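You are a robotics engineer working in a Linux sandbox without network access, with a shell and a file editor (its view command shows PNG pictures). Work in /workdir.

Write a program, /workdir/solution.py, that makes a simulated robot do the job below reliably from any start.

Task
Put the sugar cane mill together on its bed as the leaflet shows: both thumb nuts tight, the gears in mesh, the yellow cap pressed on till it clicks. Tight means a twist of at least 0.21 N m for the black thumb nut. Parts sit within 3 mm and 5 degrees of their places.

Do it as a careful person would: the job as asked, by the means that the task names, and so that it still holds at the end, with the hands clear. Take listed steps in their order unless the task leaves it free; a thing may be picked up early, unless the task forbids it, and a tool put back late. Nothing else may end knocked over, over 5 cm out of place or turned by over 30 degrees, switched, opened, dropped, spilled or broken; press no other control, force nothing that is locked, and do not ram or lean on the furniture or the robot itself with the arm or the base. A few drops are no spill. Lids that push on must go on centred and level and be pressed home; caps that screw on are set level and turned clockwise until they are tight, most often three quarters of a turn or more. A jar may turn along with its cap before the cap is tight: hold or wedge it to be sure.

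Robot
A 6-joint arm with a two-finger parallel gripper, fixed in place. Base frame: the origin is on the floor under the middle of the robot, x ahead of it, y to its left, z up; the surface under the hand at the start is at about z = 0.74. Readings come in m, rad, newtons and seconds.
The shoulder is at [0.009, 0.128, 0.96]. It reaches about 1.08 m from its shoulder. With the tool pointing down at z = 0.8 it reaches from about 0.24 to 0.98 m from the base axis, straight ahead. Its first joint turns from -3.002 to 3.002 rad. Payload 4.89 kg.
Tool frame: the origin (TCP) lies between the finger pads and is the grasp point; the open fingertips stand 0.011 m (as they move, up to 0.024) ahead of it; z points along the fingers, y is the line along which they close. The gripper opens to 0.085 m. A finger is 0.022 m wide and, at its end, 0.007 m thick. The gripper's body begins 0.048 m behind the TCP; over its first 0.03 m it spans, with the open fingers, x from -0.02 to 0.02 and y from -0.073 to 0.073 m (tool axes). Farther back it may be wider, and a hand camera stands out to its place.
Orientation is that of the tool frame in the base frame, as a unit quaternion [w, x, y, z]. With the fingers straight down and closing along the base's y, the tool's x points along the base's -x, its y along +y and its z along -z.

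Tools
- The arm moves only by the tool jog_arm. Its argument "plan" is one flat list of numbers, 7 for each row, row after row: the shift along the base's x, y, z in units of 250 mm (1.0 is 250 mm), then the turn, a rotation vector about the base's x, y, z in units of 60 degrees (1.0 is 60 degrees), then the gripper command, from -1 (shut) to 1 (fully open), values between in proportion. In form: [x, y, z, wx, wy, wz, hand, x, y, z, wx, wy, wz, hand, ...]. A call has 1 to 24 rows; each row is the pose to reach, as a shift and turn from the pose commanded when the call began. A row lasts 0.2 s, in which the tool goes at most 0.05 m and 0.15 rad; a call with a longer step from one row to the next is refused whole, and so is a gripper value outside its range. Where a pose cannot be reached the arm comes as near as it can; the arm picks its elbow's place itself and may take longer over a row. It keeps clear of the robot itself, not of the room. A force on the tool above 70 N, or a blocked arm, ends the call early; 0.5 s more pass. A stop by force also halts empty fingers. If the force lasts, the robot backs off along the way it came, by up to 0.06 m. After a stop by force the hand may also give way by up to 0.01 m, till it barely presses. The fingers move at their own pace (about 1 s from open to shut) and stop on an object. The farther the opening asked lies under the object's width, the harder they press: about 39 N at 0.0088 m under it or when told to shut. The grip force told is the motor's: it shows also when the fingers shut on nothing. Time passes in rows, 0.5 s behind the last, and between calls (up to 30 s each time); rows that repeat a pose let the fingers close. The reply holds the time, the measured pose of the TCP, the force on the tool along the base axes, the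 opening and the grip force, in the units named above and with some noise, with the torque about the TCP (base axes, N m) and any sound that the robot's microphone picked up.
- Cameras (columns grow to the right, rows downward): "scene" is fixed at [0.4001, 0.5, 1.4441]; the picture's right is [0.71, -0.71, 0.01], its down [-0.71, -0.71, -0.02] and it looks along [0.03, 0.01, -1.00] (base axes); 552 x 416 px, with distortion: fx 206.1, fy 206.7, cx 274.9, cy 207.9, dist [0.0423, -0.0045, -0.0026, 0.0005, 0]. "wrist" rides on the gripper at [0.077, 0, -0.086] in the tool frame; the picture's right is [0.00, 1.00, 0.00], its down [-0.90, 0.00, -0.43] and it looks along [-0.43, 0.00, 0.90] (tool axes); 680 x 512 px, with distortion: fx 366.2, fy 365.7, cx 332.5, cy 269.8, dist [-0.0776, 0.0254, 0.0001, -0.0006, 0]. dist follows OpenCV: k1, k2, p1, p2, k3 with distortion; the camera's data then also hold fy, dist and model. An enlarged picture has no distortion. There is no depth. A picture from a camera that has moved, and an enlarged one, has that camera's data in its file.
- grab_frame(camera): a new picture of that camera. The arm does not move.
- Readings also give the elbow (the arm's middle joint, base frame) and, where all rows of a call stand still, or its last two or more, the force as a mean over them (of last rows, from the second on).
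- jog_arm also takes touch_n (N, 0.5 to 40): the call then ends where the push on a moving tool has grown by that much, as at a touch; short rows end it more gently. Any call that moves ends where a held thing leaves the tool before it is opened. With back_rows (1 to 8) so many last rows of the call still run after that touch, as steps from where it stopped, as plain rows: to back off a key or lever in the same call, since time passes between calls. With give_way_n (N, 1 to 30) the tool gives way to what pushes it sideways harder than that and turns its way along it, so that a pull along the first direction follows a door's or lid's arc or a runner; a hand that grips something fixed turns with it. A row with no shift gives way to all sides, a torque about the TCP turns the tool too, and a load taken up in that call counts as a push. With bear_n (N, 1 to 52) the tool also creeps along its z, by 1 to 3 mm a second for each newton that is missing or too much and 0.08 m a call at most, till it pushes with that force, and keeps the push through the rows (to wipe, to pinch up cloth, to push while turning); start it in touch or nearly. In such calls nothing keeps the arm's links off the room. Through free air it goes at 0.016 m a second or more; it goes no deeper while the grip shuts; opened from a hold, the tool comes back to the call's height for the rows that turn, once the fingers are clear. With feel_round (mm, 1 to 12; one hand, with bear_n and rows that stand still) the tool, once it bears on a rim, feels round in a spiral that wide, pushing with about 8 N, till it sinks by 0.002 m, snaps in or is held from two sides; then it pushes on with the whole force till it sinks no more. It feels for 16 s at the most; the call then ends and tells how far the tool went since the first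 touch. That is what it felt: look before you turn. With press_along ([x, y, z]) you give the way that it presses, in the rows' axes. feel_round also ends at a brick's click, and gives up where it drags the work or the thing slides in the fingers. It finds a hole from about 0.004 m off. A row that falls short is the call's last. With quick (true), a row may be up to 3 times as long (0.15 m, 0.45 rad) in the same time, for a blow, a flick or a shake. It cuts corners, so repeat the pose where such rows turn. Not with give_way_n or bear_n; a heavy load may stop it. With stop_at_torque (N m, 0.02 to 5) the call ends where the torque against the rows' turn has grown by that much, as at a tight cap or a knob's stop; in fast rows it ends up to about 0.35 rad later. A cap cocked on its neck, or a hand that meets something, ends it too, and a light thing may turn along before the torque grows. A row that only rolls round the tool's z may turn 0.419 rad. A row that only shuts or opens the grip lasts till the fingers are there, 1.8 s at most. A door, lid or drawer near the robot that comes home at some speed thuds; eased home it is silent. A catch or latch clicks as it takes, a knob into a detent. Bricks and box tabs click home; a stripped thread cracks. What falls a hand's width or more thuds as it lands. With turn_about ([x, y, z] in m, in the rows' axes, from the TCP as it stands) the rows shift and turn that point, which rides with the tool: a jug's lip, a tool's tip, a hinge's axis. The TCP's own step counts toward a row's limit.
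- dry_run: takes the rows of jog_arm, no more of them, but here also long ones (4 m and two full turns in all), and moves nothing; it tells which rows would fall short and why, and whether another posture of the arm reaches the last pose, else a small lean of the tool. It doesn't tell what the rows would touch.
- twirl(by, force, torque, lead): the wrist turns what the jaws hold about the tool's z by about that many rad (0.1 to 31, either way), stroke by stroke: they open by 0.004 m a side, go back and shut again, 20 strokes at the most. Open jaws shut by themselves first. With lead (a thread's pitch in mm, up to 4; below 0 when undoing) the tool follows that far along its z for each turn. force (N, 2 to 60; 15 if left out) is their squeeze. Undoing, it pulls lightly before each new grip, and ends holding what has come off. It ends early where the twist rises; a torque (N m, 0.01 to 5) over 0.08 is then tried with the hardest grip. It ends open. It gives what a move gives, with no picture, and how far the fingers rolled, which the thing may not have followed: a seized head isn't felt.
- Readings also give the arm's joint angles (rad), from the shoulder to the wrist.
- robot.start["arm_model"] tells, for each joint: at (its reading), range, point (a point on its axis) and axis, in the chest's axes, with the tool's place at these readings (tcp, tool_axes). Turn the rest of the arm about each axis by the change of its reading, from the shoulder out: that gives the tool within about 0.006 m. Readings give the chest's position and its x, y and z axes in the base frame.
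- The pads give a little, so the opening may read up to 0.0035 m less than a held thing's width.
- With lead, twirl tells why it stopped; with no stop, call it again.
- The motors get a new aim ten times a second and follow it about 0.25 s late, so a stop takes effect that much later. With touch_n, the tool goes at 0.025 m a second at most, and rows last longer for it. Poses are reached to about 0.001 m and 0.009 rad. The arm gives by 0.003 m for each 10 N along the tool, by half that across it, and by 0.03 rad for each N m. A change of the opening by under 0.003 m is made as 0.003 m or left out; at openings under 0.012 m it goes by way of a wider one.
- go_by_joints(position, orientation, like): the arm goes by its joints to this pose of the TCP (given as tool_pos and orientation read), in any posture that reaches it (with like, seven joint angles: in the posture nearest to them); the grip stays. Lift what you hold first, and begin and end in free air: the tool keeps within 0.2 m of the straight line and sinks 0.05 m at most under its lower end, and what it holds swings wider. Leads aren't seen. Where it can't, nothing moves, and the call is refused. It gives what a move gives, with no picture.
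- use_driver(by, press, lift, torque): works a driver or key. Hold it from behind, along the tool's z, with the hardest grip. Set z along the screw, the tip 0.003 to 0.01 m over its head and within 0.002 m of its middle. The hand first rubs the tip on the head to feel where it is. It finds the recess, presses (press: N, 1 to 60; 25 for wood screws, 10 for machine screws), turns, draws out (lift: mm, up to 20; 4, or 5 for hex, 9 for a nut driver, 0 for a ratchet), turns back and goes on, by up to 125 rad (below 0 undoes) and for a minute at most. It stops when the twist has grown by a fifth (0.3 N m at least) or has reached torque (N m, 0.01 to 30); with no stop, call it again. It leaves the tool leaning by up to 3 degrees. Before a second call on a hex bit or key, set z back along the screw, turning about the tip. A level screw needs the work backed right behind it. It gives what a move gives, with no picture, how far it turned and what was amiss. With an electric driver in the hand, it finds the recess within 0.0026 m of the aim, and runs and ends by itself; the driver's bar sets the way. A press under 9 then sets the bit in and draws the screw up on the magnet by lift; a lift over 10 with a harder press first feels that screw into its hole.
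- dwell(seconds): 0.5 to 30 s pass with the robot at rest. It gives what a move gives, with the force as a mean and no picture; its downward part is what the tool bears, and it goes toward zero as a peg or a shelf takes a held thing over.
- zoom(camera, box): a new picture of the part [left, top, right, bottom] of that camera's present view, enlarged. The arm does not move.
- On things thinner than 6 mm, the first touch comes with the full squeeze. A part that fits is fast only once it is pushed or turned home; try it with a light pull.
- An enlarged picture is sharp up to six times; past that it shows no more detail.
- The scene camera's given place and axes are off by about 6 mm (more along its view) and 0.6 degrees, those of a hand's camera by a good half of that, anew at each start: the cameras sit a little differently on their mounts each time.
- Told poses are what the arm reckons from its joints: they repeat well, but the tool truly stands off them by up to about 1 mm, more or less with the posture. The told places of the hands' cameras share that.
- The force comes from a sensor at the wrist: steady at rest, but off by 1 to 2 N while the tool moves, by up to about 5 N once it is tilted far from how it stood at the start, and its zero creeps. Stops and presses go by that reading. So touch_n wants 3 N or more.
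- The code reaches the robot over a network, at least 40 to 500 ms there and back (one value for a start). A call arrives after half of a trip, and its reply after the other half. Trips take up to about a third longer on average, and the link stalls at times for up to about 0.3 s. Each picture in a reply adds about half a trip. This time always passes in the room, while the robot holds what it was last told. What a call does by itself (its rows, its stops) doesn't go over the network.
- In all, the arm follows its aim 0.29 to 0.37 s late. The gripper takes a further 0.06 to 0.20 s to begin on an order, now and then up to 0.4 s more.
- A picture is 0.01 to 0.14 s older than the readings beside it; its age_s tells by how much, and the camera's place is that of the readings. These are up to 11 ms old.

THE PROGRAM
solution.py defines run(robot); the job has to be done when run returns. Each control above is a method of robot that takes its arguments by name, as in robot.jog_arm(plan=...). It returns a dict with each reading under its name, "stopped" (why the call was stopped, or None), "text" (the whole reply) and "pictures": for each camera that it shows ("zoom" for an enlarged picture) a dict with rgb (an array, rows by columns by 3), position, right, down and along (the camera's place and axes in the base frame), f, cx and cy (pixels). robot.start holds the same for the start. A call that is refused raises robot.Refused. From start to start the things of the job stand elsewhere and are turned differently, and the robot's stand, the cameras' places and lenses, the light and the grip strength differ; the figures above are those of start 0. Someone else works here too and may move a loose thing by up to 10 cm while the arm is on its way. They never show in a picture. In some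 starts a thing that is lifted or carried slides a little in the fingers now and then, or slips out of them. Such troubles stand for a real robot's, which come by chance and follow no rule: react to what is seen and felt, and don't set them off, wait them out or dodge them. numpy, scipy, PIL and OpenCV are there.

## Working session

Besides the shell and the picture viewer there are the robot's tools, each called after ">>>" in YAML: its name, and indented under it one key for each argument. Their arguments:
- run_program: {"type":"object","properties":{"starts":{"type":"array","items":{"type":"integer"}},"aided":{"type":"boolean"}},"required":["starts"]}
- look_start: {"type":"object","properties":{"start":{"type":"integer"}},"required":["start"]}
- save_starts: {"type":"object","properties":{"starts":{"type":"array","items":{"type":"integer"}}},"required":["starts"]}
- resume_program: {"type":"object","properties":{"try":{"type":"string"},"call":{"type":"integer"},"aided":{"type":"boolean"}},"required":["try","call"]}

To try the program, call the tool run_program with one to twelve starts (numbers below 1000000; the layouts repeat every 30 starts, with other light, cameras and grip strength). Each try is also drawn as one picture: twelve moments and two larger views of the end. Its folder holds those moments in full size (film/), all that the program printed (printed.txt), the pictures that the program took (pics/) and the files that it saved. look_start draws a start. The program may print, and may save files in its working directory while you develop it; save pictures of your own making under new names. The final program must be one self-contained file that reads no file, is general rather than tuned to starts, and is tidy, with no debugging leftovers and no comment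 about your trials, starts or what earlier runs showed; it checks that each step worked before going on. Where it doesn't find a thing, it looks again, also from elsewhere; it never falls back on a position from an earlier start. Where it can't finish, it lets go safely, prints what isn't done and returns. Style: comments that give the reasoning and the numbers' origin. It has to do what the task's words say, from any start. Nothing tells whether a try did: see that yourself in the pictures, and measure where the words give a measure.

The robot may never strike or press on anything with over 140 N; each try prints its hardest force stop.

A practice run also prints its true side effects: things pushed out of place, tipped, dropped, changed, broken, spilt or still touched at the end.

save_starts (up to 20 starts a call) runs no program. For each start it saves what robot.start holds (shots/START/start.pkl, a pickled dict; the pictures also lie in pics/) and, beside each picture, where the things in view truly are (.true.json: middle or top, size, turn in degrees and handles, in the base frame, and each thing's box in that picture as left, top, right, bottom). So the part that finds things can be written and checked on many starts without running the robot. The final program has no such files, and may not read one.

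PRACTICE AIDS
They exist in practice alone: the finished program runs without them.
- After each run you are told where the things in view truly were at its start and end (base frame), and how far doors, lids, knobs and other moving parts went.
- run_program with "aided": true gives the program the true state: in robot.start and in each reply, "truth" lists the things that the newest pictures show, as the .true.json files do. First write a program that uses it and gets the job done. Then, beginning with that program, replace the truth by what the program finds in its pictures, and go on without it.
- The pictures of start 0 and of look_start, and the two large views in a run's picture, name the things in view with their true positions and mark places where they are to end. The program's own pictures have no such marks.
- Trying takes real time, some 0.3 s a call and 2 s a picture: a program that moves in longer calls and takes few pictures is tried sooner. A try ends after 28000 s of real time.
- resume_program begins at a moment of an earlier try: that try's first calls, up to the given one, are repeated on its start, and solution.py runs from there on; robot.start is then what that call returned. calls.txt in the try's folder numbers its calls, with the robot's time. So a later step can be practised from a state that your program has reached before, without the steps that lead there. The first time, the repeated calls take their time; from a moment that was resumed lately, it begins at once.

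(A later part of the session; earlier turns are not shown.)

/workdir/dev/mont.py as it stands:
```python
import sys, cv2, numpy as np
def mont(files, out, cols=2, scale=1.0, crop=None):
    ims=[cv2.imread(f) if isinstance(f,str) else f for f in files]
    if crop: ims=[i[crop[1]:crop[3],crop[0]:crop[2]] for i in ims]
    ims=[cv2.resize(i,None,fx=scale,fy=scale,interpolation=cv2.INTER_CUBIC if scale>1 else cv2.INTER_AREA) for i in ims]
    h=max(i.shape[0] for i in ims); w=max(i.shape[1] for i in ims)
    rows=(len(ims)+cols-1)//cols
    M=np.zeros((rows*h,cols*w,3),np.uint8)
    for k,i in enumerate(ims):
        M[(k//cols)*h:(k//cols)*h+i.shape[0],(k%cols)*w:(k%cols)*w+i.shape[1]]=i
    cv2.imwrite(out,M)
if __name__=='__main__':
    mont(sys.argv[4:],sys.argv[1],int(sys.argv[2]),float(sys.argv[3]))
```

```bash
cd /workdir; cat src/50_find.py src/60_scene.py
```

```text
# ---------------------------------------------------------------------------- finding things

def offsets_within(reach, step):
    """Level offsets on a square grid."""
    side = spaced(-reach, reach, step)
    return np.array([(x, y, 0) for x in side for y in side])


def in_the_way(view, point, reach, things):
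    """The things that come within `reach` of the line of sight to a point."""
    line = point + spaced(0, 1, 0.04)[:, None] * (view.pose[:3, 3] - point)
    return [thing for thing in things if thing.distance(line).min() < reach + 0.01]


def search(views, shape, poses, offsets=np.zeros((1, 3)), things=(), blur=1.5):
    """The best agreement among some poses, each tried at all the offsets, and its pose."""
    blockers = [in_the_way(view, carry(poses[0], shape.middle), shape.size, things) for view in views]
    best = (-1.0, poses[0])
    for pose in poses:
        edges = [view.edges(shape, pose, others, spacing=6) for view, others in zip(views, blockers)]
        scores = sum(len(e) * view.agreement(e, pose, offsets, blur) for view, e in zip(views, edges))
        # A handful of samples can agree by chance, so eight that agree with nothing are added.
        scores = scores / (sum(map(len, edges)) + 8)
        if scores.max() > best[0]:
            best = (scores.max(), shift(*offsets[scores.argmax()]) @ pose)
    return best


def fit(views, shape, pose, spread, pivot, things=(), widths=(3, 2, 1.2, 0.8)):
    """Refine a pose; `spread` tells how free it is along and about the axes of `pivot`."""
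    def moved(six):
        return pivot @ twist(six) @ inverse(pivot) @ pose
    middle = carry(pose, shape.middle)
    sightings = [(view, view.edges(shape, pose, in_the_way(view, middle, shape.size, things), spacing=3),
                  lambda six, back=inverse(view.pose): back @ moved(six)) for view in views]
    return moved(fit_edges(sightings, spread, widths))


def settle(views, kind, pose, things, reach, yaws=(0.0,)):
    """The agreement and pose of a part that rests within `reach` of a pose, turned by one of `yaws`."""
    core, middle = carry(pose, kind.core), carry(pose, kind.shape.middle)
    views = [view for view in views if view.inside(view.pixels(np.array([core, middle]))).any()]
    if not views:
        return 0.0, pose
    step = max(1.5 * min(view.pixel_size(core) for view in views), reach / 12)
    poses = [about(core, yaw * UP) @ pose for yaw in yaws]
    pose = search(views, kind.shape, poses, offsets_within(reach, step), things)[1]
    # What stands flat is level and at its support's height. What lies on its side may be propped
    # up, and how it has rolled about its own axis hardly shows.
    if lean(pose[:3, 2]) < 8 * DEG:
        spread = [3 * MM, 3 * MM, 0.2 * MM, 0.002, 0.002, 0.08 if kind.period else 1e-4]
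    else:
        spread = [3 * MM, 3 * MM, 3 * MM, 0.08, 0.08, 1e-4]
    pose = fit(views, kind.shape, pose, spread, pose @ shift(*kind.shape.middle), things)
    return search(views, kind.shape, [pose], things=things, blur=1.0)[0], pose


class Paint:
    """What some views show of one colour, leaving out the pixels that known things account for."""

    def __init__(self, views, colour, white, things, within):
        # Heights are kept as depths under 2 m, so that the zeros beyond a picture's edge hide everything.
        self.layers = [(view, np.dstack([cv2.GaussianBlur(view.paint(colour, white).astype(np.float32), (0, 0), 1.5),
                                         2 - view.heights(things, colour, within)])) for view in views]

    def share(self, places, marks):
        """For marks set off from each place, the share of their sightings that shows the colour."""
        sums = np.zeros((len(places), 2))
        for view, layer in self.layers:
            near = np.flatnonzero(view.inside(view.pixels(places + marks.mean(0))))
            if len(near):
                points = places[near, None] + marks
                seen = sample(layer, view.pixels(points))
                free = points[..., 2] > 2 - seen[..., 1]
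                sums[near] += np.c_[(seen[..., 0] * free).mean(1), free.mean(1)]
        return sums[:, 0] / (sums[:, 1] + 0.25)


def candidates(paint, kind, rest, region):
    """Places, best first, where a part at one tilt shows its colour: poses to start from and turns to try."""
    long = kind in (PLATE, RACK) or lean(rest[:3, 2]) > 8 * DEG
    marks = carry(rest, kind.marks)
    spread = np.linalg.norm(marks[:, :2], axis=1).max()
    probe = [(x, y, marks[:, 2].mean()) for x, y, _ in offsets_within(min(spread, 15 * MM), 7 * MM)]
    places = region[paint.share(region, np.array(probe)) > 0.1]
    if len(places) == 0:
        return
    if long:
        step = min(15 * DEG, 6 * MM / spread)
        yaws, tries = np.arange(0, 2 * np.pi, step), spaced(-step, step, min(step / 3, 3 * MM / kind.radius))
    else:
        places = (places[:, None] + offsets_within(1 * MM, 2 * MM)).reshape(-1, 3)
        yaws, tries = [0.0], np.arange(0, kind.period + 1e-6, min(15 * DEG, 3 * MM / kind.radius))
    shares = np.array([paint.share(places, carry(turn(z=yaw), marks)) for yaw in yaws])
    if len(kind.bare) and not long:
        shares -= 0.5 * paint.share(places, carry(rest, kind.bare))
    # Colour hardly tells one end of a long thing from the other.
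    flips = (0, np.pi) if long else (0,)
    best = shares.max(0)
    for _ in range(kind.count + 4):
        k = best.argmax()
        if best[k] < 0.4:
            return
        yield [shift(*places[k]) @ turn(z=yaws[shares[:, k].argmax()] + flip) @ rest for flip in flips], tries
        best[np.linalg.norm(places - places[k], axis=1) < np.clip(spread, 10 * MM, 25 * MM)] = 0


def green_patches(view, height):
    """Poses of the green areas that are as broad as the bed, the largest first."""
    step = 4 * MM
    xs = spaced(-1.2, 1.2, step)
    grid = np.stack([*np.meshgrid(xs, xs), np.full((len(xs), len(xs)), height)], -1)
    pixels = view.pixels(grid)
    red, green, blue = np.moveaxis(sample(view.rgb, pixels).astype(float), 2, 0)
    # The bed's paint is far greener than the wall's, even under glare.
    mask = (green > 1.17 * red + 2) & (green > 1.08 * blue + 2) & (np.linalg.norm(grid[..., :2], axis=2) < 1.1)
    mask = cv2.morphologyEx(mask.astype(np.uint8), cv2.MORPH_CLOSE, np.ones((5, 5)))
    mask = cv2.morphologyEx(mask, cv2.MORPH_OPEN, cv2.getStructuringElement(cv2.MORPH_ELLIPSE, (19, 19)))
    count, labels = cv2.connectedComponents(mask)
    patches = []
    for label in range(1, count):
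        points = grid[labels == label]
        area = len(points) * step ** 2
        if 0.015 < area < 0.08:
            long_side = np.linalg.eigh(np.cov(points[:, :2].T))[1][:, 1]
            patches.append((abs(np.log(area / 0.035)), shift(*points.mean(0)) @ turn(z=heading(long_side))))
    return [pose for _, pose in sorted(patches, key=lambda patch: patch[0])]


def calibrate(views, finger_view, bed):
    """The camera's error on its mount and the bed's pose, from views all round the bed's holes.

    Turning about the vertical cannot show the camera's height on the tool; the fingers do.
    """
    side = spaced(-9 * MM, 9 * MM, 0.6 * MM)
    offsets = np.array(list(itertools.product(side, side, side[::3]))) @ finger_view.pose[:3, :3].T
    score, seen_tool = -1.0, finger_view.tool
    for offsets, blur in ((offsets, 2.5), (offsets / 6, 1.0)):
        scores = finger_view.agreement(FINGER_EDGES[::3], seen_tool, offsets, blur)
        score, seen_tool = scores.max(), shift(*offsets[scores.argmax()]) @ seen_tool
    found = [search([view], BED, [bed @ turn(z=yaw * DEG) for yaw in (-1, 0, 1)], offsets_within(0.02, 1 * MM))
             for view in views]
    if score < 0.3 or sum(score > 0.45 for score, _ in found) < 3:
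        raise Setback("the bed's holes or the fingers were not seen well enough")

    def bed_of(unknowns):
        return bed @ shift(*unknowns[6:9]) @ turn(z=unknowns[9])

    # Each sighting: a view, edges, where they seem to be, and where they are by the unknowns.
    sightings = [(view, view.edges(BED_HOLES, pose, spacing=4), pose, bed_of)
                 for view, (score, pose) in zip(views, found) if score > 0.45]
    sightings.append((finger_view, FINGER_EDGES, seen_tool, lambda _: finger_view.tool))
    spread = np.array([3 * MM] * 3 + [0.006] * 3 + [0.01, 0.01, 0.01, 0.03])

    def misses(unknowns):
        pixels = [view.project(carry(inverse(view.told @ twist(unknowns)) @ pose_of(unknowns), edges[::20, :3]))
                  - view.pixels(carry(seen, edges[::20, :3])) for view, edges, seen, pose_of in sightings]
        return np.r_[np.vstack(pixels).ravel() / 3, unknowns / spread]

    rough = least_squares(misses, np.zeros(10), x_scale=spread).x
    unknowns = rough + fit_edges(
        [(view, edges, lambda more, told=view.told, pose_of=pose_of:
          inverse(told @ twist(rough + more)) @ pose_of(rough + more)) for view, edges, _, pose_of in sightings],
        spread, (4, 3, 2, 1.5, 1, 0.7))
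    return twist(unknowns), bed_of(unknowns)


# ---------------------------------------------------------------------------- the work place

# Edge agreement: true parts reach 0.5 to 0.9 (fine teeth from afar 0.45), bare table stays under 0.35.
SURE, LIKELY, CHANCE = 0.62, 0.42, 0.35
PLAIN = (RACK, PLATE, GEAR)       # nothing else has their colour and size


class Scene:
    """What is known to stand on the table."""

    def __init__(self, bed):
        self.bed = Thing(BED, bed)
        self.level = bed[2, 3] - FLOOR_HEIGHT
        self.table = Thing(Shape(plain_boxes=[np.r_[TABLE_XS, TABLE_YS, -0.02, -0.01] / MM]), raised(bed, -FLOOR_HEIGHT))
        self.leaflet = None
        self.loose, self.fitted = [], []
        self.doubtful = []          # found, but not yet seen from near by
        self.mistaken = []          # found, but not there when seen from near by
        self.white = np.ones(3, np.float32)

    def things(self, but=None):
        every = [self.bed, self.leaflet, *self.fitted, *self.loose]
        return [thing for thing in every if thing is not None and thing is not but]

    def grid(self, step, xs=TABLE_XS, ys=TABLE_YS, inset=0.012):
        """Places in a rectangle of the bed's axes but not under the leaflet, at height zero."""
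        xs, ys = (spaced(low + inset, high - inset, step) for low, high in (xs, ys))
        places = carry(self.bed.pose, np.stack(np.meshgrid(xs, ys, -FLOOR_HEIGHT), -1).reshape(-1, 3))
        if self.leaflet:
            x, y, _ = carry(inverse(self.leaflet.pose), places).T
            places = places[(np.abs(x) > 0.215) | (y < 0)]
        return places * (1, 1, 0)

    def supports(self, fallen):
        """Heights and places where parts may rest: the table, and after a fall the bed and its plate too."""
        found = [(self.level, self.grid(4 * MM))]
        if fallen:
            found.append((self.bed.pose[2, 3], self.grid(4 * MM, (-0.13, 0.13), (-0.08, 0.045))))
            found += [(part.skin[:, 2].max(), self.grid(4 * MM, (-0.12, 0.12), (-0.022, 0.022), 0))
                      for part in self.fitted if part.kind is PLATE]
        return found

    def missing(self, kind):
        return kind.count - sum(part.kind is kind for part in self.loose + self.fitted)

    def forget(self, part):
        self.loose.remove(part)
        if part in self.doubtful:
            self.doubtful.remove(part)
            self.mistaken.append(part)

    def find_backdrop(self, views):
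        """Take the table's colour, and find the leaflet that stands behind the bed."""
        places = (self.grid(0.01) + self.level * UP)[:, None]
        colours = np.vstack([sample(view.rgb, view.pixels(places))[view.inside(view.pixels(places))] for view in views])
        # Bare table is most of what is seen and lighter than nearly all the rest.
        self.white = np.median(colours[colours.sum(1) > np.percentile(colours.sum(1), 40)], axis=0).astype(np.float32)
        poses = [self.bed.pose @ shift(0, 0.2, -FLOOR_HEIGHT) @ turn(z=yaw) @ turn(x=LEAFLET_SLOPE)
                 for yaw in np.arange(-15, 16, 1.5) * DEG]
        score, pose = search(views, LEAFLET, poses, offsets_within(0.13, 4 * MM), [self.bed], blur=2.5)
        if score > 0.3:
            pose = fit(views, LEAFLET, pose, [4 * MM, 4 * MM, 1e-4, 1e-4, 1e-4, 0.03], shift(*pose[:3, 3]), [self.bed])
            self.leaflet = Thing(LEAFLET, pose)

    def find_parts(self, views, fallen=False):
        """Add the missing parts that these views show, the plainest sightings first."""
        for threshold in (SURE, LIKELY):
            for kind in KINDS:
                if self.missing(kind):
                    self.find_kind(views, kind, CHANCE if kind in PLAIN else threshold, fallen)

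    def find_kind(self, views, kind, threshold, fallen):
        things = self.things()
        # The floor and the walls share the parts' colours, but show no spots with bare rings round them.
        paint = Paint(views, kind.colour, self.white, things, None if len(kind.bare) else self.table)
        found = []
        for (level, region), tilt in itertools.product(self.supports(fallen), kind.tilts + kind.upsets * fallen):
            # Unless parts have fallen, a sure sighting needs no second explanation.
            sure = [part for score, part in found if score > SURE and not fallen]
            if len(sure) >= self.missing(kind):
                break
            for poses, yaws in candidates(paint, kind, kind.resting(tilt, level), region):
                if not self.clash(kind.at(poses[0]), [part for score, part in found if score > SURE and not fallen]):
                    score, pose = max((settle(views, kind, pose, things, 6 * MM, yaws) for pose in poses),
                                      key=lambda pair: pair[0])
                    part = kind.at(pose)
                    DEBUG(kind.name, np.linalg.norm(tilt), score, pose)
                    if abs(part.skin[:, 2].min() - level) < 4 * MM:
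                        found.append((score - 0.03 * tilt.any(), part))
        for score, part in sorted(found, key=lambda pair: -pair[0]):
            refuted = any(other.kind is kind and apart(other.pose, part.pose) < 6 * MM for other in self.mistaken)
            if score > threshold and self.missing(kind) and not refuted and not self.clash(part, self.things()):
                part.score = score
                self.loose.append(part)
                if score < 0.7 and kind not in PLAIN or fallen:
                    self.doubtful.append(part)

    def confirm(self, part, views, reach=4 * MM, yaws=(0.0,)):
        """Refine a loose part's pose; whether it is there."""
        score, pose = settle(views, part.kind, part.pose, self.things(part), reach, yaws)
        DEBUG("confirm " + part.kind.name, 0, score, inverse(part.pose) @ pose)
        if score > LIKELY:
            part.pose = pose
        return score > LIKELY

    def in_full_view(self, part, view):
        """Whether most of a part's edges are in a picture, with nothing known in front of them."""
        eye = view.pose[:3, 3]
        every = part.shape.edges(carry(inverse(part.pose), eye), 5 * view.pixel_size(part.middle))
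        blockers = in_the_way(view, part.middle, part.shape.size, self.things(part))
        return len(view.edges(part.shape, part.pose, blockers)) > 0.75 * len(every)

    @staticmethod
    def clash(part, things):
        """Whether a supposed part would reach into a thing by more than the pictures can be wrong."""
        points = np.vstack([part.skin, carry(part.pose, part.kind.core)])
        return any(min(thing.distance(points).min(), part.distance(thing.skin).min()) < -3 * MM for thing in things
                   if np.linalg.norm(thing.middle - part.middle) < thing.shape.size + part.shape.size)


def DEBUG(*a):
    pass
```

```bash
cd /workdir; cat src/70_plan.py; cat dev/build.sh dev/head.py dev/ed.py
```

```text
# ---------------------------------------------------------------------------- room to move

TIGHT = 1.5 * MM      # the least room that the pictures and the arm are good for
ROOMY = 6 * MM        # more room than this earns a grasp no further credit
STEEPEST = 66 * DEG   # a flatter hand would bring the wrist down to the table
NO_ROOM = -1.0


class Room:
    """Measures how near the hand, or what it holds, comes to the table and the things on it."""

    def __init__(self, arm, things, level):
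        self.arm, self.things, self.level = arm, things, level
        self.points = np.vstack([thing.skin for thing in things])

    def gap(self, shape, pose, most=ROOMY):
        """The distance from a shape to the nearest thing, or `most` if that is less."""
        corners = carry(pose, shape.corners)
        near = self.points[((self.points > corners.min(0) - most) & (self.points < corners.max(0) + most)).all(1)]
        near = carry(inverse(pose), near)
        near = near[((near > shape.corners.min(0) - most) & (near < shape.corners.max(0) + most)).all(1)]
        return min(most, shape.distance(near).min()) if len(near) else most

    def along(self, shape, poses):
        """The least gap over some poses; the search ends at the first that overlaps."""
        least = ROOMY
        for pose in poses:
            least = min(least, self.gap(shape, pose))
            if least < 0:
                break
        return least

    def overhead(self, shape, pose):
        """The least gap as a shape rises straight up from a pose."""
        return self.along(shape, (raised(pose, z * MM) for z in (4, 9, 16, 25, 37, 52, 70, 92, 120)))

    def above_table(self, shape, pose):
        return carry(pose, shape.corners)[:, 2].min() - self.level

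    def reaches(self, pose):
        """Whether the arm can take this pose with its wrist housings (6 cm in radius) clear."""
        joints = self.arm.solve(pose)
        if joints is None:
            return False
        housings = self.arm.forward(joints)[2][3:5]
        return housings[:, 2].min() > self.level + 0.08 and all(
            thing.distance(housings).min() > 0.075 for thing in self.things)

    def for_hand(self, tool, opening, back):
        """The least gap as the hand comes in along its fingers from `back` away, and as it rises."""
        hand, hover = hand_shape(round(opening, 4)), tool @ shift(z=-back)
        heights = carry(tool, hand.corners)[:, 2] - self.level
        # Only the fingers' ends may come near the table.
        if heights.min() < 1 * MM or heights[hand.corners[:, 2] < -0.025].min() < 8 * MM:
            return NO_ROOM
        gap = self.gap(hand, tool)
        if gap < 0 or not (self.reaches(tool) and self.reaches(raised(hover, 0.03))):
            return NO_ROOM
        gap = min(gap, self.overhead(hand, tool))
        if lean(tool[:3, 2]) > 3 * DEG and gap > 0:
            way_in = (tool @ shift(z=-depth) for depth in spaced(0, back, 0.015)[1:])
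            gap = min(gap, self.along(hand, way_in), self.overhead(hand, hover))
        return gap

    def route(self, end, load, margin):
        """Up, across and down to `end`, no higher than `load` (shapes at poses in the tool) needs."""
        ends, lifts = [self.arm.pose, end], [0.0, 0.0]
        while max(lifts) < 0.35:
            high = [raised(pose, lift) for pose, lift in zip(ends, lifts)]
            way = self.arm.way_to(*high, self.arm.joints, speed=0.1)
            blocked = next((k for k, pose in enumerate(way) if any(
                min(self.gap(shape, pose @ held, margin), self.above_table(shape, pose @ held)) < margin
                for shape, held in load)), None)
            if blocked is None:
                blocked = next((k for k in range(1, len(way) - 1, 3) if not self.reaches(way[k])), None)
            if blocked is None:
                return [pose for pose, lift in zip(high, lifts) if lift] + [end]
            # Raise the end that is nearer to the obstacle, or the lower one if it is midway.
            share = blocked / (len(way) - 1)
            order = sorted((0, 1), key=lambda k: abs(k - share) + 5 * high[k][2, 3] * (0.15 < share < 0.85))
            k = next((k for k in order if self.arm.solve(raised(high[k], 12 * MM)) is not None), None)
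            if k is None:
                break
            lifts[k] += 12 * MM
        return None


class Grasp:
    """A pinch whose fingertips reach `depth` past a point of the part (millimetres, in its axes)."""

    def __init__(self, kind, point, width, yaw, pitch=0.0, depth=0, cost=0.0, lifts=True):
        self.kind, self.width, self.cost, self.lifts = kind, width * MM, cost, lifts
        self.tip = fingertip(self.width)
        self.tool = shift(*np.multiply(point, MM)) @ hand_down(yaw, pitch) @ shift(z=depth * MM - self.tip)

    @cached_property
    def skin(self):
        """The part's skin in the tool's axes."""
        return carry(inverse(self.tool), self.kind.shape.skin)

    @cached_property
    def back(self):
        """How far the hand has to draw back for its tips to be 15 mm clear of the part."""
        x, y, z = self.skin.T
        return self.tip - z[(np.abs(x) < 0.015) & (np.abs(y) < self.width / 2 + 0.015)].min() + 0.015

    def fouls(self):
        """Whether the opened hand would meet the part itself."""
        hand = hand_shape(round(self.width + 7 * MM, 4))
        return any(hand.distance(self.skin + (0, 0, z)).min() < 2 * MM for z in (0, 0.01, 0.025))


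def fitting_grasps(kind):
    """Grasps from straight above, with the fingertips just clear of what the part is fitted on."""
    if kind is PLATE:
        return [Grasp(kind, (x, 0, 1.8), 44, yaw, cost=abs(x) / 6) for x in (0, -12, 12) for yaw in (0, np.pi)]
    if kind is CRANK:
        return [Grasp(kind, (x, 0, 3), 16, yaw, cost=(x - 27) / 6) for x in (27, 38) for yaw in (0, np.pi)]
    if kind in SQUARES:
        return [Grasp(kind, (0, 0, 89), 8.4, k * np.pi / 2) for k in range(4)]
    # A pillar is held high, so that its stud stays below the knuckles.
    low = {STRAINER: 13.5, BUSH: 13.5, PILLAR: 53, NUT: 3, GEAR: 12, CAP: 2}[kind]
    return [Grasp(kind, (0, 0, low), kind.holds[0][3], k * 15 * DEG) for k in range(24)]


def handling_grasps(part, rest):
    """All grasps, the cheapest first, that can take a part as it lies and put it down in the pose `rest`.

    Turning a part over takes a hand that leans one way to pick it up and the other way to put it down.
    """
    kind, options = part.kind, []
    for x, low, high, width in kind.holds:
        yaws = (0, np.pi) if kind is PLATE or width == 16 else np.arange(24) * 15 * DEG
        for z, yaw, pitch in itertools.product({np.clip(kind.shape.middle[2] / MM, low, high), high}, yaws,
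                                               np.arange(-180, 180, 10) * DEG):
            axes = hand_down(yaw, pitch)
            rests = [rest] if upright(rest) else [rest @ turn(z=roll - yaw) for roll in (0, np.pi)]
            poses = [part.pose, min(rests, key=lambda pose: (pose @ axes)[2, 2])]
            leans = np.arccos(np.clip([-(pose @ axes)[2, 2] for pose in poses], -1, 1))
            closing = (part.pose @ axes)[:3, 1]
            if leans.max() < STEEPEST and abs(closing[2]) < np.sin(32 * DEG):
                # Weight that hangs beside the line between the pads twists the part round in them.
                lever = (part.middle - carry(part.pose, np.array([x, 0, z]) * MM)) * (1, 1, 0) / MM
                beside = np.linalg.norm(np.cross(lever, closing))
                cost = ((leans / (35 * DEG)) ** 2).sum() + 6 * abs(closing[2]) + beside / 10 + abs(lever @ closing) / 20
                options.append((cost, (x, low, high, width), z, yaw, pitch, poses, beside < 26))
    for cost, (x, low, high, width), z, yaw, pitch, poses, lifts in sorted(options, key=lambda option: option[0]):
        for depth in (16, 11, 7, 4, 1, -2):
            grasp = Grasp(kind, (x, 0, z), width, yaw, pitch, depth, cost, lifts)
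            tips = carry(grasp.tool, [(a, b, grasp.tip) for a in (-0.011, 0.011)
                                      for b in (-grasp.width / 2 - 0.013, grasp.width / 2 + 0.013)])
            across, _, ahead = carry(inverse(grasp.tool), [(x * MM, 0, h * MM) for h in range(low, high + 1)]).T
            on_pad = ((np.abs(across) < 0.01) & (ahead < grasp.tip - 1 * MM) & (ahead > grasp.tip - 0.035)).sum()
            if on_pad >= min(0.6 * (high - low), 10) and all(
                    carry(pose, tips)[:, 2].min() > carry(pose, kind.shape.corners)[:, 2].min() + 2 * MM
                    for pose in poses) and not grasp.fouls():
                grasp.rest = poses[1]
                yield grasp
                break


class Plan:
    """How to take a part: the grasp, the opening for it, a slide that frees the part, and where it goes."""

    def __init__(self, part, grasp, opening=None, slide=np.zeros(3), worth=0.0):
        self.part, self.grasp, self.slide, self.worth = part, grasp, slide, worth
        self.opening, self.goal = opening or grasp.width + 7 * MM, None


class Planner:
    """Finds ways to take one loose part and to put it somewhere."""

    def __init__(self, arm, scene, part, least=TIGHT):
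        self.arm, self.scene, self.part, self.least = arm, scene, part, least
        self.room = Room(arm, scene.things(part), scene.level)

    @cached_property
    def slides(self):
        """Level shifts, the best first, after which the part can rise: it may lie partly under the bed."""
        shape, pose = self.part.shape, self.part.pose
        if self.room.overhead(shape, pose) > 1 * MM:
            return [np.zeros(3)]
        least, found = min(self.room.gap(shape, pose), 1 * MM) - 0.6 * MM, []
        for angle in np.arange(24) * 15 * DEG:
            way, clear = np.array([np.cos(angle), np.sin(angle), 0]), []
            for length in np.arange(1, 36) * 5 * MM:
                moved = shift(*way * length) @ pose
                if len(clear) == 5 or self.room.gap(shape, moved) < least:
                    break
                if self.room.overhead(shape, moved) > 2 * MM:
                    clear.append(length)
            if clear:
                found.append((clear[0] - 0.02 * len(clear), way * clear[-1]))
        return [slide for _, slide in sorted(found, key=lambda pair: pair[0])]

    def pick(self, grasp):
        """The plan to take the part with this grasp, or None."""
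        tool = self.part.pose @ grasp.tool
        opening = grasp.width + 7 * MM
        gap = self.room.for_hand(tool, opening, grasp.back)
        if gap < self.least:
            return None
        if gap == ROOMY and self.room.for_hand(tool, opening + 5 * MM, grasp.back) == ROOMY:
            opening += 5 * MM
        for slide in self.slides:
            length = np.linalg.norm(slide)
            way = [shift(*slide * share) @ tool for share in spaced(0, 1, 0.008 / max(length, 1e-9))[1:]]
            if length == 0 or min(self.room.along(hand_shape(round(opening, 4)), way),
                                  self.room.for_hand(way[-1], opening, grasp.back)) >= self.least:
                return Plan(self.part, grasp, opening, slide, gap / MM - grasp.cost - length / 0.1)
        return None

    def best(self, grasps, goal_for):
        """The best plan among grasps, given cheapest first, for which `goal_for` finds a pose to go to."""
        best = None
        for grasp in grasps if self.slides else ():
            if best and best.worth > ROOMY / MM - grasp.cost - 0.2 - np.linalg.norm(best.slide) / 0.1:
                break
            plan = self.pick(grasp)
            if plan and (best is None or plan.worth > best.worth):
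                plan.goal = goal_for(plan)
                best = best if plan.goal is None else plan
        return best

    def fitting(self, place):
        """The plan to carry the part straight to its place, or None."""
        if not upright(self.part.pose):
            return None
        grasps = fitting_grasps(self.part.kind)
        for grasp in grasps:
            grasp.cost += 0.3 * askew(self.part.pose @ grasp.tool)
        return self.best(sorted(grasps, key=lambda grasp: grasp.cost),
                         lambda plan: place.turned_for(self.room, inverse(plan.grasp.tool), plan.grasp))

    @cached_property
    def spots(self):
        """Some bare places on the table, near the part and within easy reach."""
        places = self.scene.grid(0.025, inset=0.09)
        reach = np.linalg.norm(places[:, :2] - self.arm.foot[:2], axis=1)
        places = places[(reach > 0.5) & (reach < 0.82)]
        free = cKDTree(self.room.points[:, :2]).query(places[:, :2])[0] - self.part.shape.size
        worth = np.minimum(free, 0.06) - 0.06 * np.linalg.norm(places[:, :2] - self.part.middle[:2], axis=1)
        spots = []
        for place in places[np.argsort(-worth)]:
            if len(spots) < 5 and all(np.linalg.norm(place - spot) > 0.08 for spot in spots):
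                spots.append(place)
        return spots

    def parking(self, rest, grasp):
        """A pose at a bare spot for the part, resting as in `rest`; a lying one points at the robot."""
        shape = self.part.shape
        rest = shift(*-carry(rest, shape.middle) * (1, 1, 0)) @ rest
        for spot in self.spots:
            yaws = np.arange(12) * 30 * DEG if upright(rest) else heading(-spot) + np.array([0, 0.4, -0.4])
            poses = [shift(*spot) @ turn(z=yaw) @ rest for yaw in yaws]
            for pose in sorted(poses, key=lambda pose: askew(pose @ grasp.tool)):
                if self.room.gap(shape, pose, 0.022) == 0.022 and self.room.for_hand(
                        pose @ grasp.tool, grasp.width + 0.012, grasp.back) == ROOMY:
                    return pose
        return None

    def staging(self):
        """The plan to stand the part up at a bare spot; failing that, to make that possible."""
        def goal_for(plan):
            if plan.grasp.lifts:
                return self.parking(plan.grasp.rest, plan.grasp)
            return shift(*plan.slide) @ self.part.pose if plan.slide.any() else None

        for tilt in (0, np.pi / 2)[:1 if upright(self.part.pose) or self.part.kind in (PLATE, CRANK) else 2]:
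            plan = self.best(handling_grasps(self.part, self.part.kind.resting((0, tilt, 0), self.scene.level)), goal_for)
            if plan:
                return plan
        return None


def askew(tool):
    """How far a tool is turned from the arm's easiest posture, with the camera looking outwards."""
    return abs(wrap(heading(tool[:3, 1]) - np.pi / 2 - heading(tool[:3, 3])))


class Place:
    """Where one part belongs, and how far its step has come."""

    def __init__(self, bed, kind, seat, yaw, mouth):
        self.kind, self.mouth = kind, mouth * MM
        self.pose = bed @ shift(*np.multiply(seat, MM)) @ turn(z=yaw * DEG)
        self.tried = self.done = False
        self.fastened = kind not in (NUT, CAP)

    def turned_for(self, room, held, grasp):
        """Of the part's equal poses here, the one that leaves the hand most room, or None."""
        poses = [self.pose @ turn(z=yaw) for yaw in np.arange(0, 6.28, self.kind.period or 15 * DEG)]
        best, worth = None, TIGHT / MM - 1
        for pose in sorted(poses, key=lambda pose: askew(pose @ inverse(held))):
            # The fingertips are meant to end just above the seat, so that gap is not held against them.
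            tool = raised(pose @ inverse(held), 4.5 * MM)
            if worth > ROOMY / MM - 0.3 * askew(tool) - 0.5:
                break
            gap = room.for_hand(tool, grasp.width + 6 * MM, self.mouth + 0.015)
            if gap > TIGHT and gap / MM - 0.3 * askew(tool) > worth:
                best, worth = pose, gap / MM - 0.3 * askew(tool)
        return best


#!/bin/bash
# build.sh TAIL : dev build; build.sh final : the real program
cd /workdir
cat src/*.py > dev/lib.py
if [ "$1" = final ]; then cp dev/lib.py solution.py; else cat dev/lib.py dev/head.py "$@" > solution.py; fi
python3 -m py_compile solution.py
# ---- dev harness ----
import pickle as _pk, time as _time, os as _os, traceback as _tb
class Rec:
    def __init__(s,robot):
        s._r=robot; s.start=robot.start; s.Refused=robot.Refused; s.n=0; s.f=open('rec.pkl','wb'); s.dump('start',{},robot.start)
    def dump(s,name,kw,d):
        d=dict(d); 
        if d.get('pictures'): d['pictures']={k:{**v,'rgb':cv2.imencode('.png',np.asarray(v['rgb']))[1]} for k,v in d['pictures'].items()}
        _pk.dump((name,kw,d),s.f); s.f.flush()
    def __getattr__(s,name):
        fn=getattr(s._r,name)
        def call(**kw):
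            d=fn(**kw); s.n+=1; s.dump(name,kw,d); s.last=d; return d
        return call
np.set_printoptions(precision=2,suppress=True,linewidth=200)
def sub(path,a,b):
    s=open(path).read(); assert s.count(a)==1,(path,a,s.count(a)); open(path,'w').write(s.replace(a,b))
def cut(path,a,b,new):
    s=open(path).read(); i=s.index(a); j=s.index(b,i) if b else len(s); open(path,'w').write(s[:i]+new+s[j:])
```

```bash
cd /workdir; cat dev/tail_exp.py dev/util.py dev/t_find.py dev/t_kind.py; ls dev runs
```

```text
NAMES={'brass bush':BUSH,'juice strainer':STRAINER,'pale side roller':SIDE,'dark king roller':KING,'spacer pillar':PILLAR,'green top plate':PLATE,'black thumb nut':NUT,'red gear':GEAR,'mill crank':CRANK,'yellow crank cap':CAP}
def six(T): return np.r_[T[:3,3]*1e3,Rotation.from_matrix(T[:3,:3]).as_rotvec()/DEG]
class Job:
    def __init__(s,robot):
        s.robot=robot; s.arm=Arm(robot)
    def vantage(s,point,yaw,dist,pitches=(0,0.15,0.3,-0.15,0.44,-0.3)):
        for pitch in pitches:
            R=hand_down(yaw,pitch); cam=R@MOUNT
            T=shift(*(point-cam[:3,3]-dist*cam[:3,2]))@R
            if s.arm.solve(T) is not None: return T
    def setup(s):
        arm=s.arm
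        for c in green_patches(View(s.robot.start['pictures']['scene']),0.772):
            p=c[:3,3]; T=s.vantage(p,heading(p),0.40,(0.1,0,-0.2))
            if T is None: continue
            arm.move(T); v=arm.picture(p,0.5)
            c=(green_patches(v,0.772) or [c])[0]
            if c[:3,1]@p<0: c=c@turn(z=np.pi)
            sc,bed=search([v],BED,[c@shift(y=0.0175)@turn(z=a*DEG) for a in np.arange(-8,8.1,1)],offsets_within(0.03,0.002))
            if sc>0.4: break
        back=heading(bed[:3,1]); p=carry(bed,[0,-0.015,0]); V=[]
        for dy,dist,pit in ((0,0.30,0),(1.5,0.30,0),(2.6,0.30,0),(-2.6,0.30,0),(-1.5,0.30,0),(0,0.36,-0.4)):
            T=s.vantage(p,back+dy,dist,(pit,))
            if T is None: continue
            arm.move(T); V.append(arm.picture(p,0.25))
        arm.mount_error,bed=calibrate(V,arm.picture(carry(arm.pose,[0.011,0,-.005]),0.125),bed)
        print('cal',six(arm.mount_error),six(bed))
        s.scene=Scene(bed); V=[]
        for y in (-0.13,0.12):
            for x in (-0.45,-0.15,0.15,0.45)[::1 if y<0 else -1]:
                p=carry(bed,[x,y,-0.032]); T=s.vantage(p,back-x*0.6,0.46,(0.15,0.3,0.44,0,-0.15,-0.3))
                if T is None: continue
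                arm.move(T); V.append(arm.picture(p,0.62))
        s.scene.find_fixtures(V); s.scene.find_parts(V,s.scene.grid(.004))
        print('missing',[k.name for k in KINDS if s.scene.missing(k)])
    def room(s,but=None): return Room(s.arm,s.scene.things(but),s.scene.level)
    def travel(s,T,load=[],but=None):
        r=s.room(but).route(T,[(hand_shape(round(s.arm.opening,3)),np.eye(4))]+load)
        if r is None: raise Setback('no route')
        s.arm.move(*r)
    def look(s,part,span=0.13):
        v=s.arm.picture(part.core,max(span,2.6*part.kind.radius)); k=part.kind
        yaws=np.arange(0,90,5)*DEG if k in (SIDE,KING) else [0]
        sc,pose=settle([v],k,part.pose,s.scene.things(part),4*MM,yaws)
        if k in (SIDE,KING):
            sh=Shape(boxes=[(-4.2,4.2,-4.2,4.2,87,104 if k is SIDE else 121)]); v=s.arm.picture(carry(pose,[0,0,.1]),.05)
            sc2,pose=search([v],sh,[pose@turn(z=a*DEG) for a in range(0,90,2)],offsets_within(.0008,.0004),blur=2.5); print('   square',round(sc2,2))
        print('  look',k.name,round(sc,2),six(inverse(part.pose)@pose))
        new=k.at(pose); s.scene.loose[s.scene.loose.index(part)]=new; return new
    def fit(s,kind,goal,mouth,hook=None):
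        arm=s.arm; sc=s.scene; back=heading(sc.bed.pose[:3,1])
        part=min([p for p in sc.loose if p.kind is kind],key=lambda p:np.linalg.norm(p.core[:2]))
        s.travel(s.vantage(part.core,heading(part.core),0.24)); part=s.look(part)
        room=s.room(part); best=None
        for g in fitting_grasps(kind,np.arange(24)*15*DEG):
            T=part.pose@g.tool
            if not room.reaches(T): continue
            v=room.shaft(hand_shape(g.width+.01),T,0)/MM-g.cost-abs(wrap(heading(-T[:3,0])-back))*.3
            if best is None or v>best[0]: best=(v,g,T)
        v,g,T=best; print('  grasp',round(v,1))
        arm.set_opening(g.width+.01); s.travel(T@shift(z=-.03)); arm.move(T,speed=.05); arm.set_opening(g.width-.01)
        print('  width',arm.opening,arm.reply['gripper_force'],arm.force)
        sc.loose.remove(part); held=inverse(arm.pose)@part.pose; held[1,3]=inverse(g.tool)[1,3]; room=s.room(); best=None
        for a in np.arange(0,2*np.pi-.01,kind.period or 15*DEG):
            G=goal@turn(z=a); T=G@inverse(held)
            if not room.reaches(T): continue
            v=room.shaft(hand_shape(g.width+.005),T,0)/MM-abs(wrap(heading(-T[:3,0])-back))*.3
            if best is None or v>best[0]: best=(v,G)
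        v,G=best; print('  place',round(v,1))
        s.travel(raised(G,mouth+.006)@inverse(held),[(kind.shape,held)])
        P=arm.pose@held; v=arm.picture(carry(P,kind.core),max(.06,3*kind.radius))
        P2=fit([v],kind.shape,P,[.002,.0003,.002,.005,.05,.05 if kind.period else .001],arm.pose@shift(z=.015),widths=(8,5,3,2,1))
        print('  in hand',round(search([v],kind.shape,[P2])[0],2),six(inverse(P)@P2),'tool',six(inverse(arm.pose)@P2)[:3]-six(held)[:3])
        arm.move(raised(G,mouth+.005)@inverse(held),speed=.05); arm.move(shift(*(raised(G,mouth+.004)-arm.pose@held)[:3,3])@arm.pose); f0=arm.weigh().copy()
        left=lambda:((arm.pose@held)[2,3]-G[2,3])/MM
        print('  aim err',six(inverse(G)@arm.pose@held))
        for k in range(4):
            t=arm.feel(-UP*(left()+2)*MM,1.5*MM,3+2*k); print('  feel',t,round(left(),2),arm.weigh()-f0,arm.reply['text'].count('lick'))
            if left()<1.2 or kind in (NUT,CAP): break
        if left()>1.2 and kind not in (NUT,CAP):
            d=arm.jog(np.zeros((5,6)),bear_n=8,feel_round=2); print('  FEEL',d['stopped'],[l for l in d['text'].split('\n') if ':' not in l or 'fe' in l],left(),six(inverse(G)@arm.pose@held))
            t=arm.feel(-UP*(left()+2)*MM,1.5*MM,4); print('  feel',t,round(left(),2),arm.weigh()-f0)
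        if hook: hook(left)
        arm.set_opening(g.width+.006); arm.move(raised(arm.pose,.05),speed=.1)
        v=arm.picture(carry(G,kind.core),max(.1,3*kind.radius)); P=fit([v],kind.shape,G,[.001,.001,.001,.02,.02,.05],shift(*carry(G,kind.core)),sc.things(),(5,3,2,1))
        print('  after',round(search([v],kind.shape,[P],things=sc.things())[0],2),six(inverse(G)@P))
        sc.fitted.append(kind.at(G)); arm.set_opening(.085)
    def save(s,n):
        _pk.dump((s.arm.mount_error,s.arm.bias,s.scene.bed.pose,s.scene.white,s.scene.rack.pose,s.scene.leaflet.pose,[[(KINDS.index(p.kind),p.pose) for p in l] for l in (s.scene.loose,s.scene.fitted)]),open(f'/workdir/dev/state_{n}.pkl','wb')); print('SAVED',n,'call',s.robot.n)
    def load(s,n):
        s.arm.mount_error,s.arm.bias,B,w,r,l,(lo,fi)=_pk.load(open(f'/workdir/dev/state_{n}.pkl','rb'))
        sc=s.scene=Scene(B); sc.white=w; sc.rack=Thing(RACK,r); sc.leaflet=Thing(LEAFLET,l)
        sc.loose=[KINDS[k].at(p) for k,p in lo]; sc.fitted=[KINDS[k].at(p) for k,p in fi]
def extra(d): return [l for l in d['text'].split('\n') if l.split(':')[0] not in ('time','tool_pos','orientation','force','moment','gripper_width','gripper_force','joint angles','elbow','chest position','chest axes',"joints allow a turn about the tool's z of",'mean force')]
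def run(robot):
    robot=Rec(robot); J=Job(robot); arm=J.arm; first=FIRST
    if first: J.load(first)
    else: J.setup(); J.save(0)
    at=lambda x,y,z,a=0:J.scene.bed.pose@shift(x*MM,y*MM,z*MM)@turn(z=a*DEG)
    def screw(left):
        for by in (6.28,6.28,31,31):
            d=arm.read(robot.twirl(by=by,lead=1.25,torque=0.3)); print('  twirl',d['time'],round(left(),2),arm.opening,extra(d))
            arm.picture(carry(arm.pose,[0,0,.015]),.06)
            if 'twist' in d['text'] and 'no ' not in d['text'][:0] and d['stopped']: break
    def press(left):
        f0=arm.weigh().copy()
        for k in range(14):
            d=arm.jog([[0,0,-.001,0,0,0]]*3); print('  press',round(left(),2),arm.force-f0,extra(d))
            if arm.force[2]-f0[2]>25: break
        arm.feel(UP*.008,2*MM,40)
    steps=[(STRAINER,at(0,-52,-12),.012)]+[(BUSH,at(x,0,-12),.012) for x in ROLLER_XS]+[(KING,at(0,0,-8),.016)]+[(SIDE,at(x,0,-8,15),.016) for x in (-50,50)]+[(PILLAR,at(x,0,0),.1) for x in STUD_XS]+[(PLATE,at(0,0,70),.055)]+[(NUT,at(x,0,80),.02,screw) for x in STUD_XS]
    steps+=[(GEAR,at(0,0,80),.045)]+[(GEAR,at(x,0,80,15),.021) for x in (-50,50)]+[(CRANK,at(0,0,102),.023),(CAP,at(0,0,114),.011,press)]
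    for i,st in list(enumerate(steps))[first:]:
        print(i+1,st[0].name,J.arm.reply['time'])
        try: J.fit(*st); J.save(i+1)
        except Exception: print(_tb.format_exc()); return
FIRST=0
import sys,pickle,glob; sys.path.insert(0,'/workdir/dev')
from lib import *
from mont import mont
np.set_printoptions(precision=2,suppress=True,linewidth=200)
def load(run,pics=True):
    if not str(run).startswith('/'): run=glob.glob(f'/workdir/runs/{int(run):03d}_*')[0]
    out=[]; f=open(run+'/rec.pkl','rb')
    while True:
        try: n,kw,d=pickle.load(f)
        except EOFError: return out
        if pics and d.get('pictures'):
            for v in d['pictures'].values(): v['rgb']=cv2.imdecode(v['rgb'],1)
        out.append((n,kw,d))
def overlay(view,items,k=1.5,gamma=0.8):
    im=cv2.resize((255*(view.rgb[...,::-1]/255.)**gamma).astype(np.uint8),None,fx=k,fy=k,interpolation=cv2.INTER_CUBIC)
    for it in items:
        E,pose=it[:2]; col=it[2] if len(it)>2 else (255,0,255)
        if isinstance(E,Shape): E=view.edges(E,pose)
        for u in view.pixels(carry(pose,E[:,:3])): cv2.circle(im,tuple(np.round(((u+.5)*k-.5)*16).astype(int).tolist()),14,col,-1,cv2.LINE_AA,4)
    return im
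def views_of(run,mount=np.eye(4)):
    V=[];w=0.085
    for n,kw,d in load(run):
        w=d.get('gripper_width',w)
        if n=='zoom': v=View(d['pictures']['zoom'],mount,w); v.w=w; v.truth=d.get('truth'); V.append(v)
    return V
def survey_of(s):
    import os
    if os.path.exists(f'/workdir/runs/012_start{s}'):
        M,B,n=pickle.load(open(f'/workdir/runs/012_start{s}/cal.pkl','rb')); V=views_of(f'/workdir/runs/012_start{s}',M)
        return V[-n:],B,V
    M,B=pickle.load(open('/workdir/dev/cal7c.pkl','rb'))[s]
    V=views_of(f'/workdir/runs/007_start{s}',M)
    return V[-15:-7],B,V
from util import *
import lib,time
NAMES={'brass bush':BUSH,'juice strainer':STRAINER,'pale side roller':SIDE,'dark king roller':KING,'spacer pillar':PILLAR,'green top plate':PLATE,'black thumb nut':NUT,'red gear':GEAR,'mill crank':CRANK,'yellow crank cap':CAP,'roller rack':RACK}
if __name__=='__main__':
  for s in map(int,sys.argv[1:]):
    S,B,V=survey_of(s); t=time.time(); log=[]
    lib.DEBUG=lambda n,tl,sc,p:log.append((n,round(tl/DEG),round(float(sc),2),(inverse(B)@p)[:2,3]*1e3))
    sc=Scene(B); sc.find_backdrop(S); t1=time.time(); sc.find_parts(S)
    print('== start',s,round(t1-t,1),round(time.time()-t1,1),'missing',[k.name for k in KINDS if sc.missing(k)],'doubt',[f'{p.kind.name} {p.score:.2f}' for p in sc.doubtful], sc.leaflet is not None)
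    T={(t['name'],tuple(np.round(t['centre'],2))):t for v in V for t in (v.truth or [])}.values()
    for p in sc.loose:
        c=[t for t in T if NAMES.get(t['name']) is p.kind]
        t=min(c,key=lambda t:np.linalg.norm(t['centre']-p.middle)) if c else None
        if (t and np.linalg.norm(p.middle-t['centre'])>.004) or p.score<.5 or p.pose[2,2]<.9: print(f'  {p.kind.name:12s} {p.score:.2f} tilt {np.arccos(p.pose[2,2])/DEG:.0f} yaw {heading(p.pose[:3,0])/DEG:.0f}',*([(p.middle-t['centre'])*1e3,t['tilt'],t['yaw']] if t else []))
    pickle.dump((B,sc.leaflet.pose,[(KINDS.index(p.kind),p.pose) for p in sc.loose]),open(f'/workdir/dev/scene_{s}.pkl','wb'))
    mont([overlay(v,[(v.edges(p.shape,p.pose,sc.things(p),3),p.pose) for p in sc.things()],1.3) for v in S[:2]+S[5:7]],f'/tmp/m{s}.png',2,1)
from t_find import *
s=int(sys.argv[1]); kind=[k for k in KINDS if k.name.startswith(sys.argv[2])][0]
S,B,V=survey_of(s); sc=Scene(B); sc.find_backdrop(S)
for k in KINDS[:KINDS.index(kind)]:
    t=time.time(); sc.find_kind(S,k,.4,False); print(k.name,round(time.time()-t,1),sc.missing(k))
log=[]; lib.DEBUG=lambda n,tl,x,p:log.append((x,tl,p))
sc.find_kind(S,kind,.4,False); ims=[]
for x,tl,p in log[:12]:
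    print(round(x,2),round(tl/DEG),carry(p,kind.core)*1e3,p[:3,2],kind.at(p).skin[:,2].min()-sc.level); c=carry(p,kind.core)
    for v in [v for v in S if v.shows(c)][:2]:
        im=overlay(v,[(v.edges(kind.shape,p,(),3),p)],2); im=cv2.getRectSubPix(im,(330,330),tuple(map(float,v.pixels(c)*2))); cv2.putText(im,f'{x:.2f} {tl/DEG:.0f}',(2,14),0,.5,(255,0,0),1); ims.append(im)
if ims: mont(ims[:12],'/tmp/a.png',4,1)
dev:
base0.py
bed0.py
beds.pkl
build.sh
cal13.pkl
cal7.pkl
cal7b.pkl
cal7c.pkl
ed.py
head.py
layout.py
lib.py
meas.py
meas2.py
meas3.py
mont.py
scene_0.pkl
scene_1.pkl
scene_10.pkl
scene_11.pkl
scene_12.pkl
scene_13.pkl
scene_14.pkl
scene_15.pkl
scene_16.pkl
scene_17.pkl
scene_19.pkl
scene_3.pkl
scene_4.pkl
scene_5.pkl
scene_6.pkl
scene_7.pkl
scene_8.pkl
scene_9.pkl
showlog.py
state_0.pkl
state_1.pkl
state_10.pkl
state_11.pkl
state_12.pkl
state_13.pkl
state_14.pkl
state_15.pkl
state_16.pkl
state_17.pkl
state_2.pkl
state_3.pkl
state_4.pkl
state_5.pkl
state_6.pkl
state_7.pkl
state_8.pkl
state_9.pkl
t_bed.py
t_cal.py
t_cal2.py
t_cal3.py
t_col.py
t_crop.py
t_find.py
t_kind.py
tail_exp.py
tail_survey.py
tail_survey2.py
truth.py
util.py
vis0.py

runs:
002_start0
003_start11
004_start0
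005_start13
006_start13
007_start0
007_start12
007_start16
007_start19
007_start4
007_start7
008_start2
009_start2
010_start2
011_start4
012_start1
012_start10
012_start11
012_start13
012_start14
012_start15
012_start17
012_start3
012_start5
012_start6
012_start8
012_start9
```

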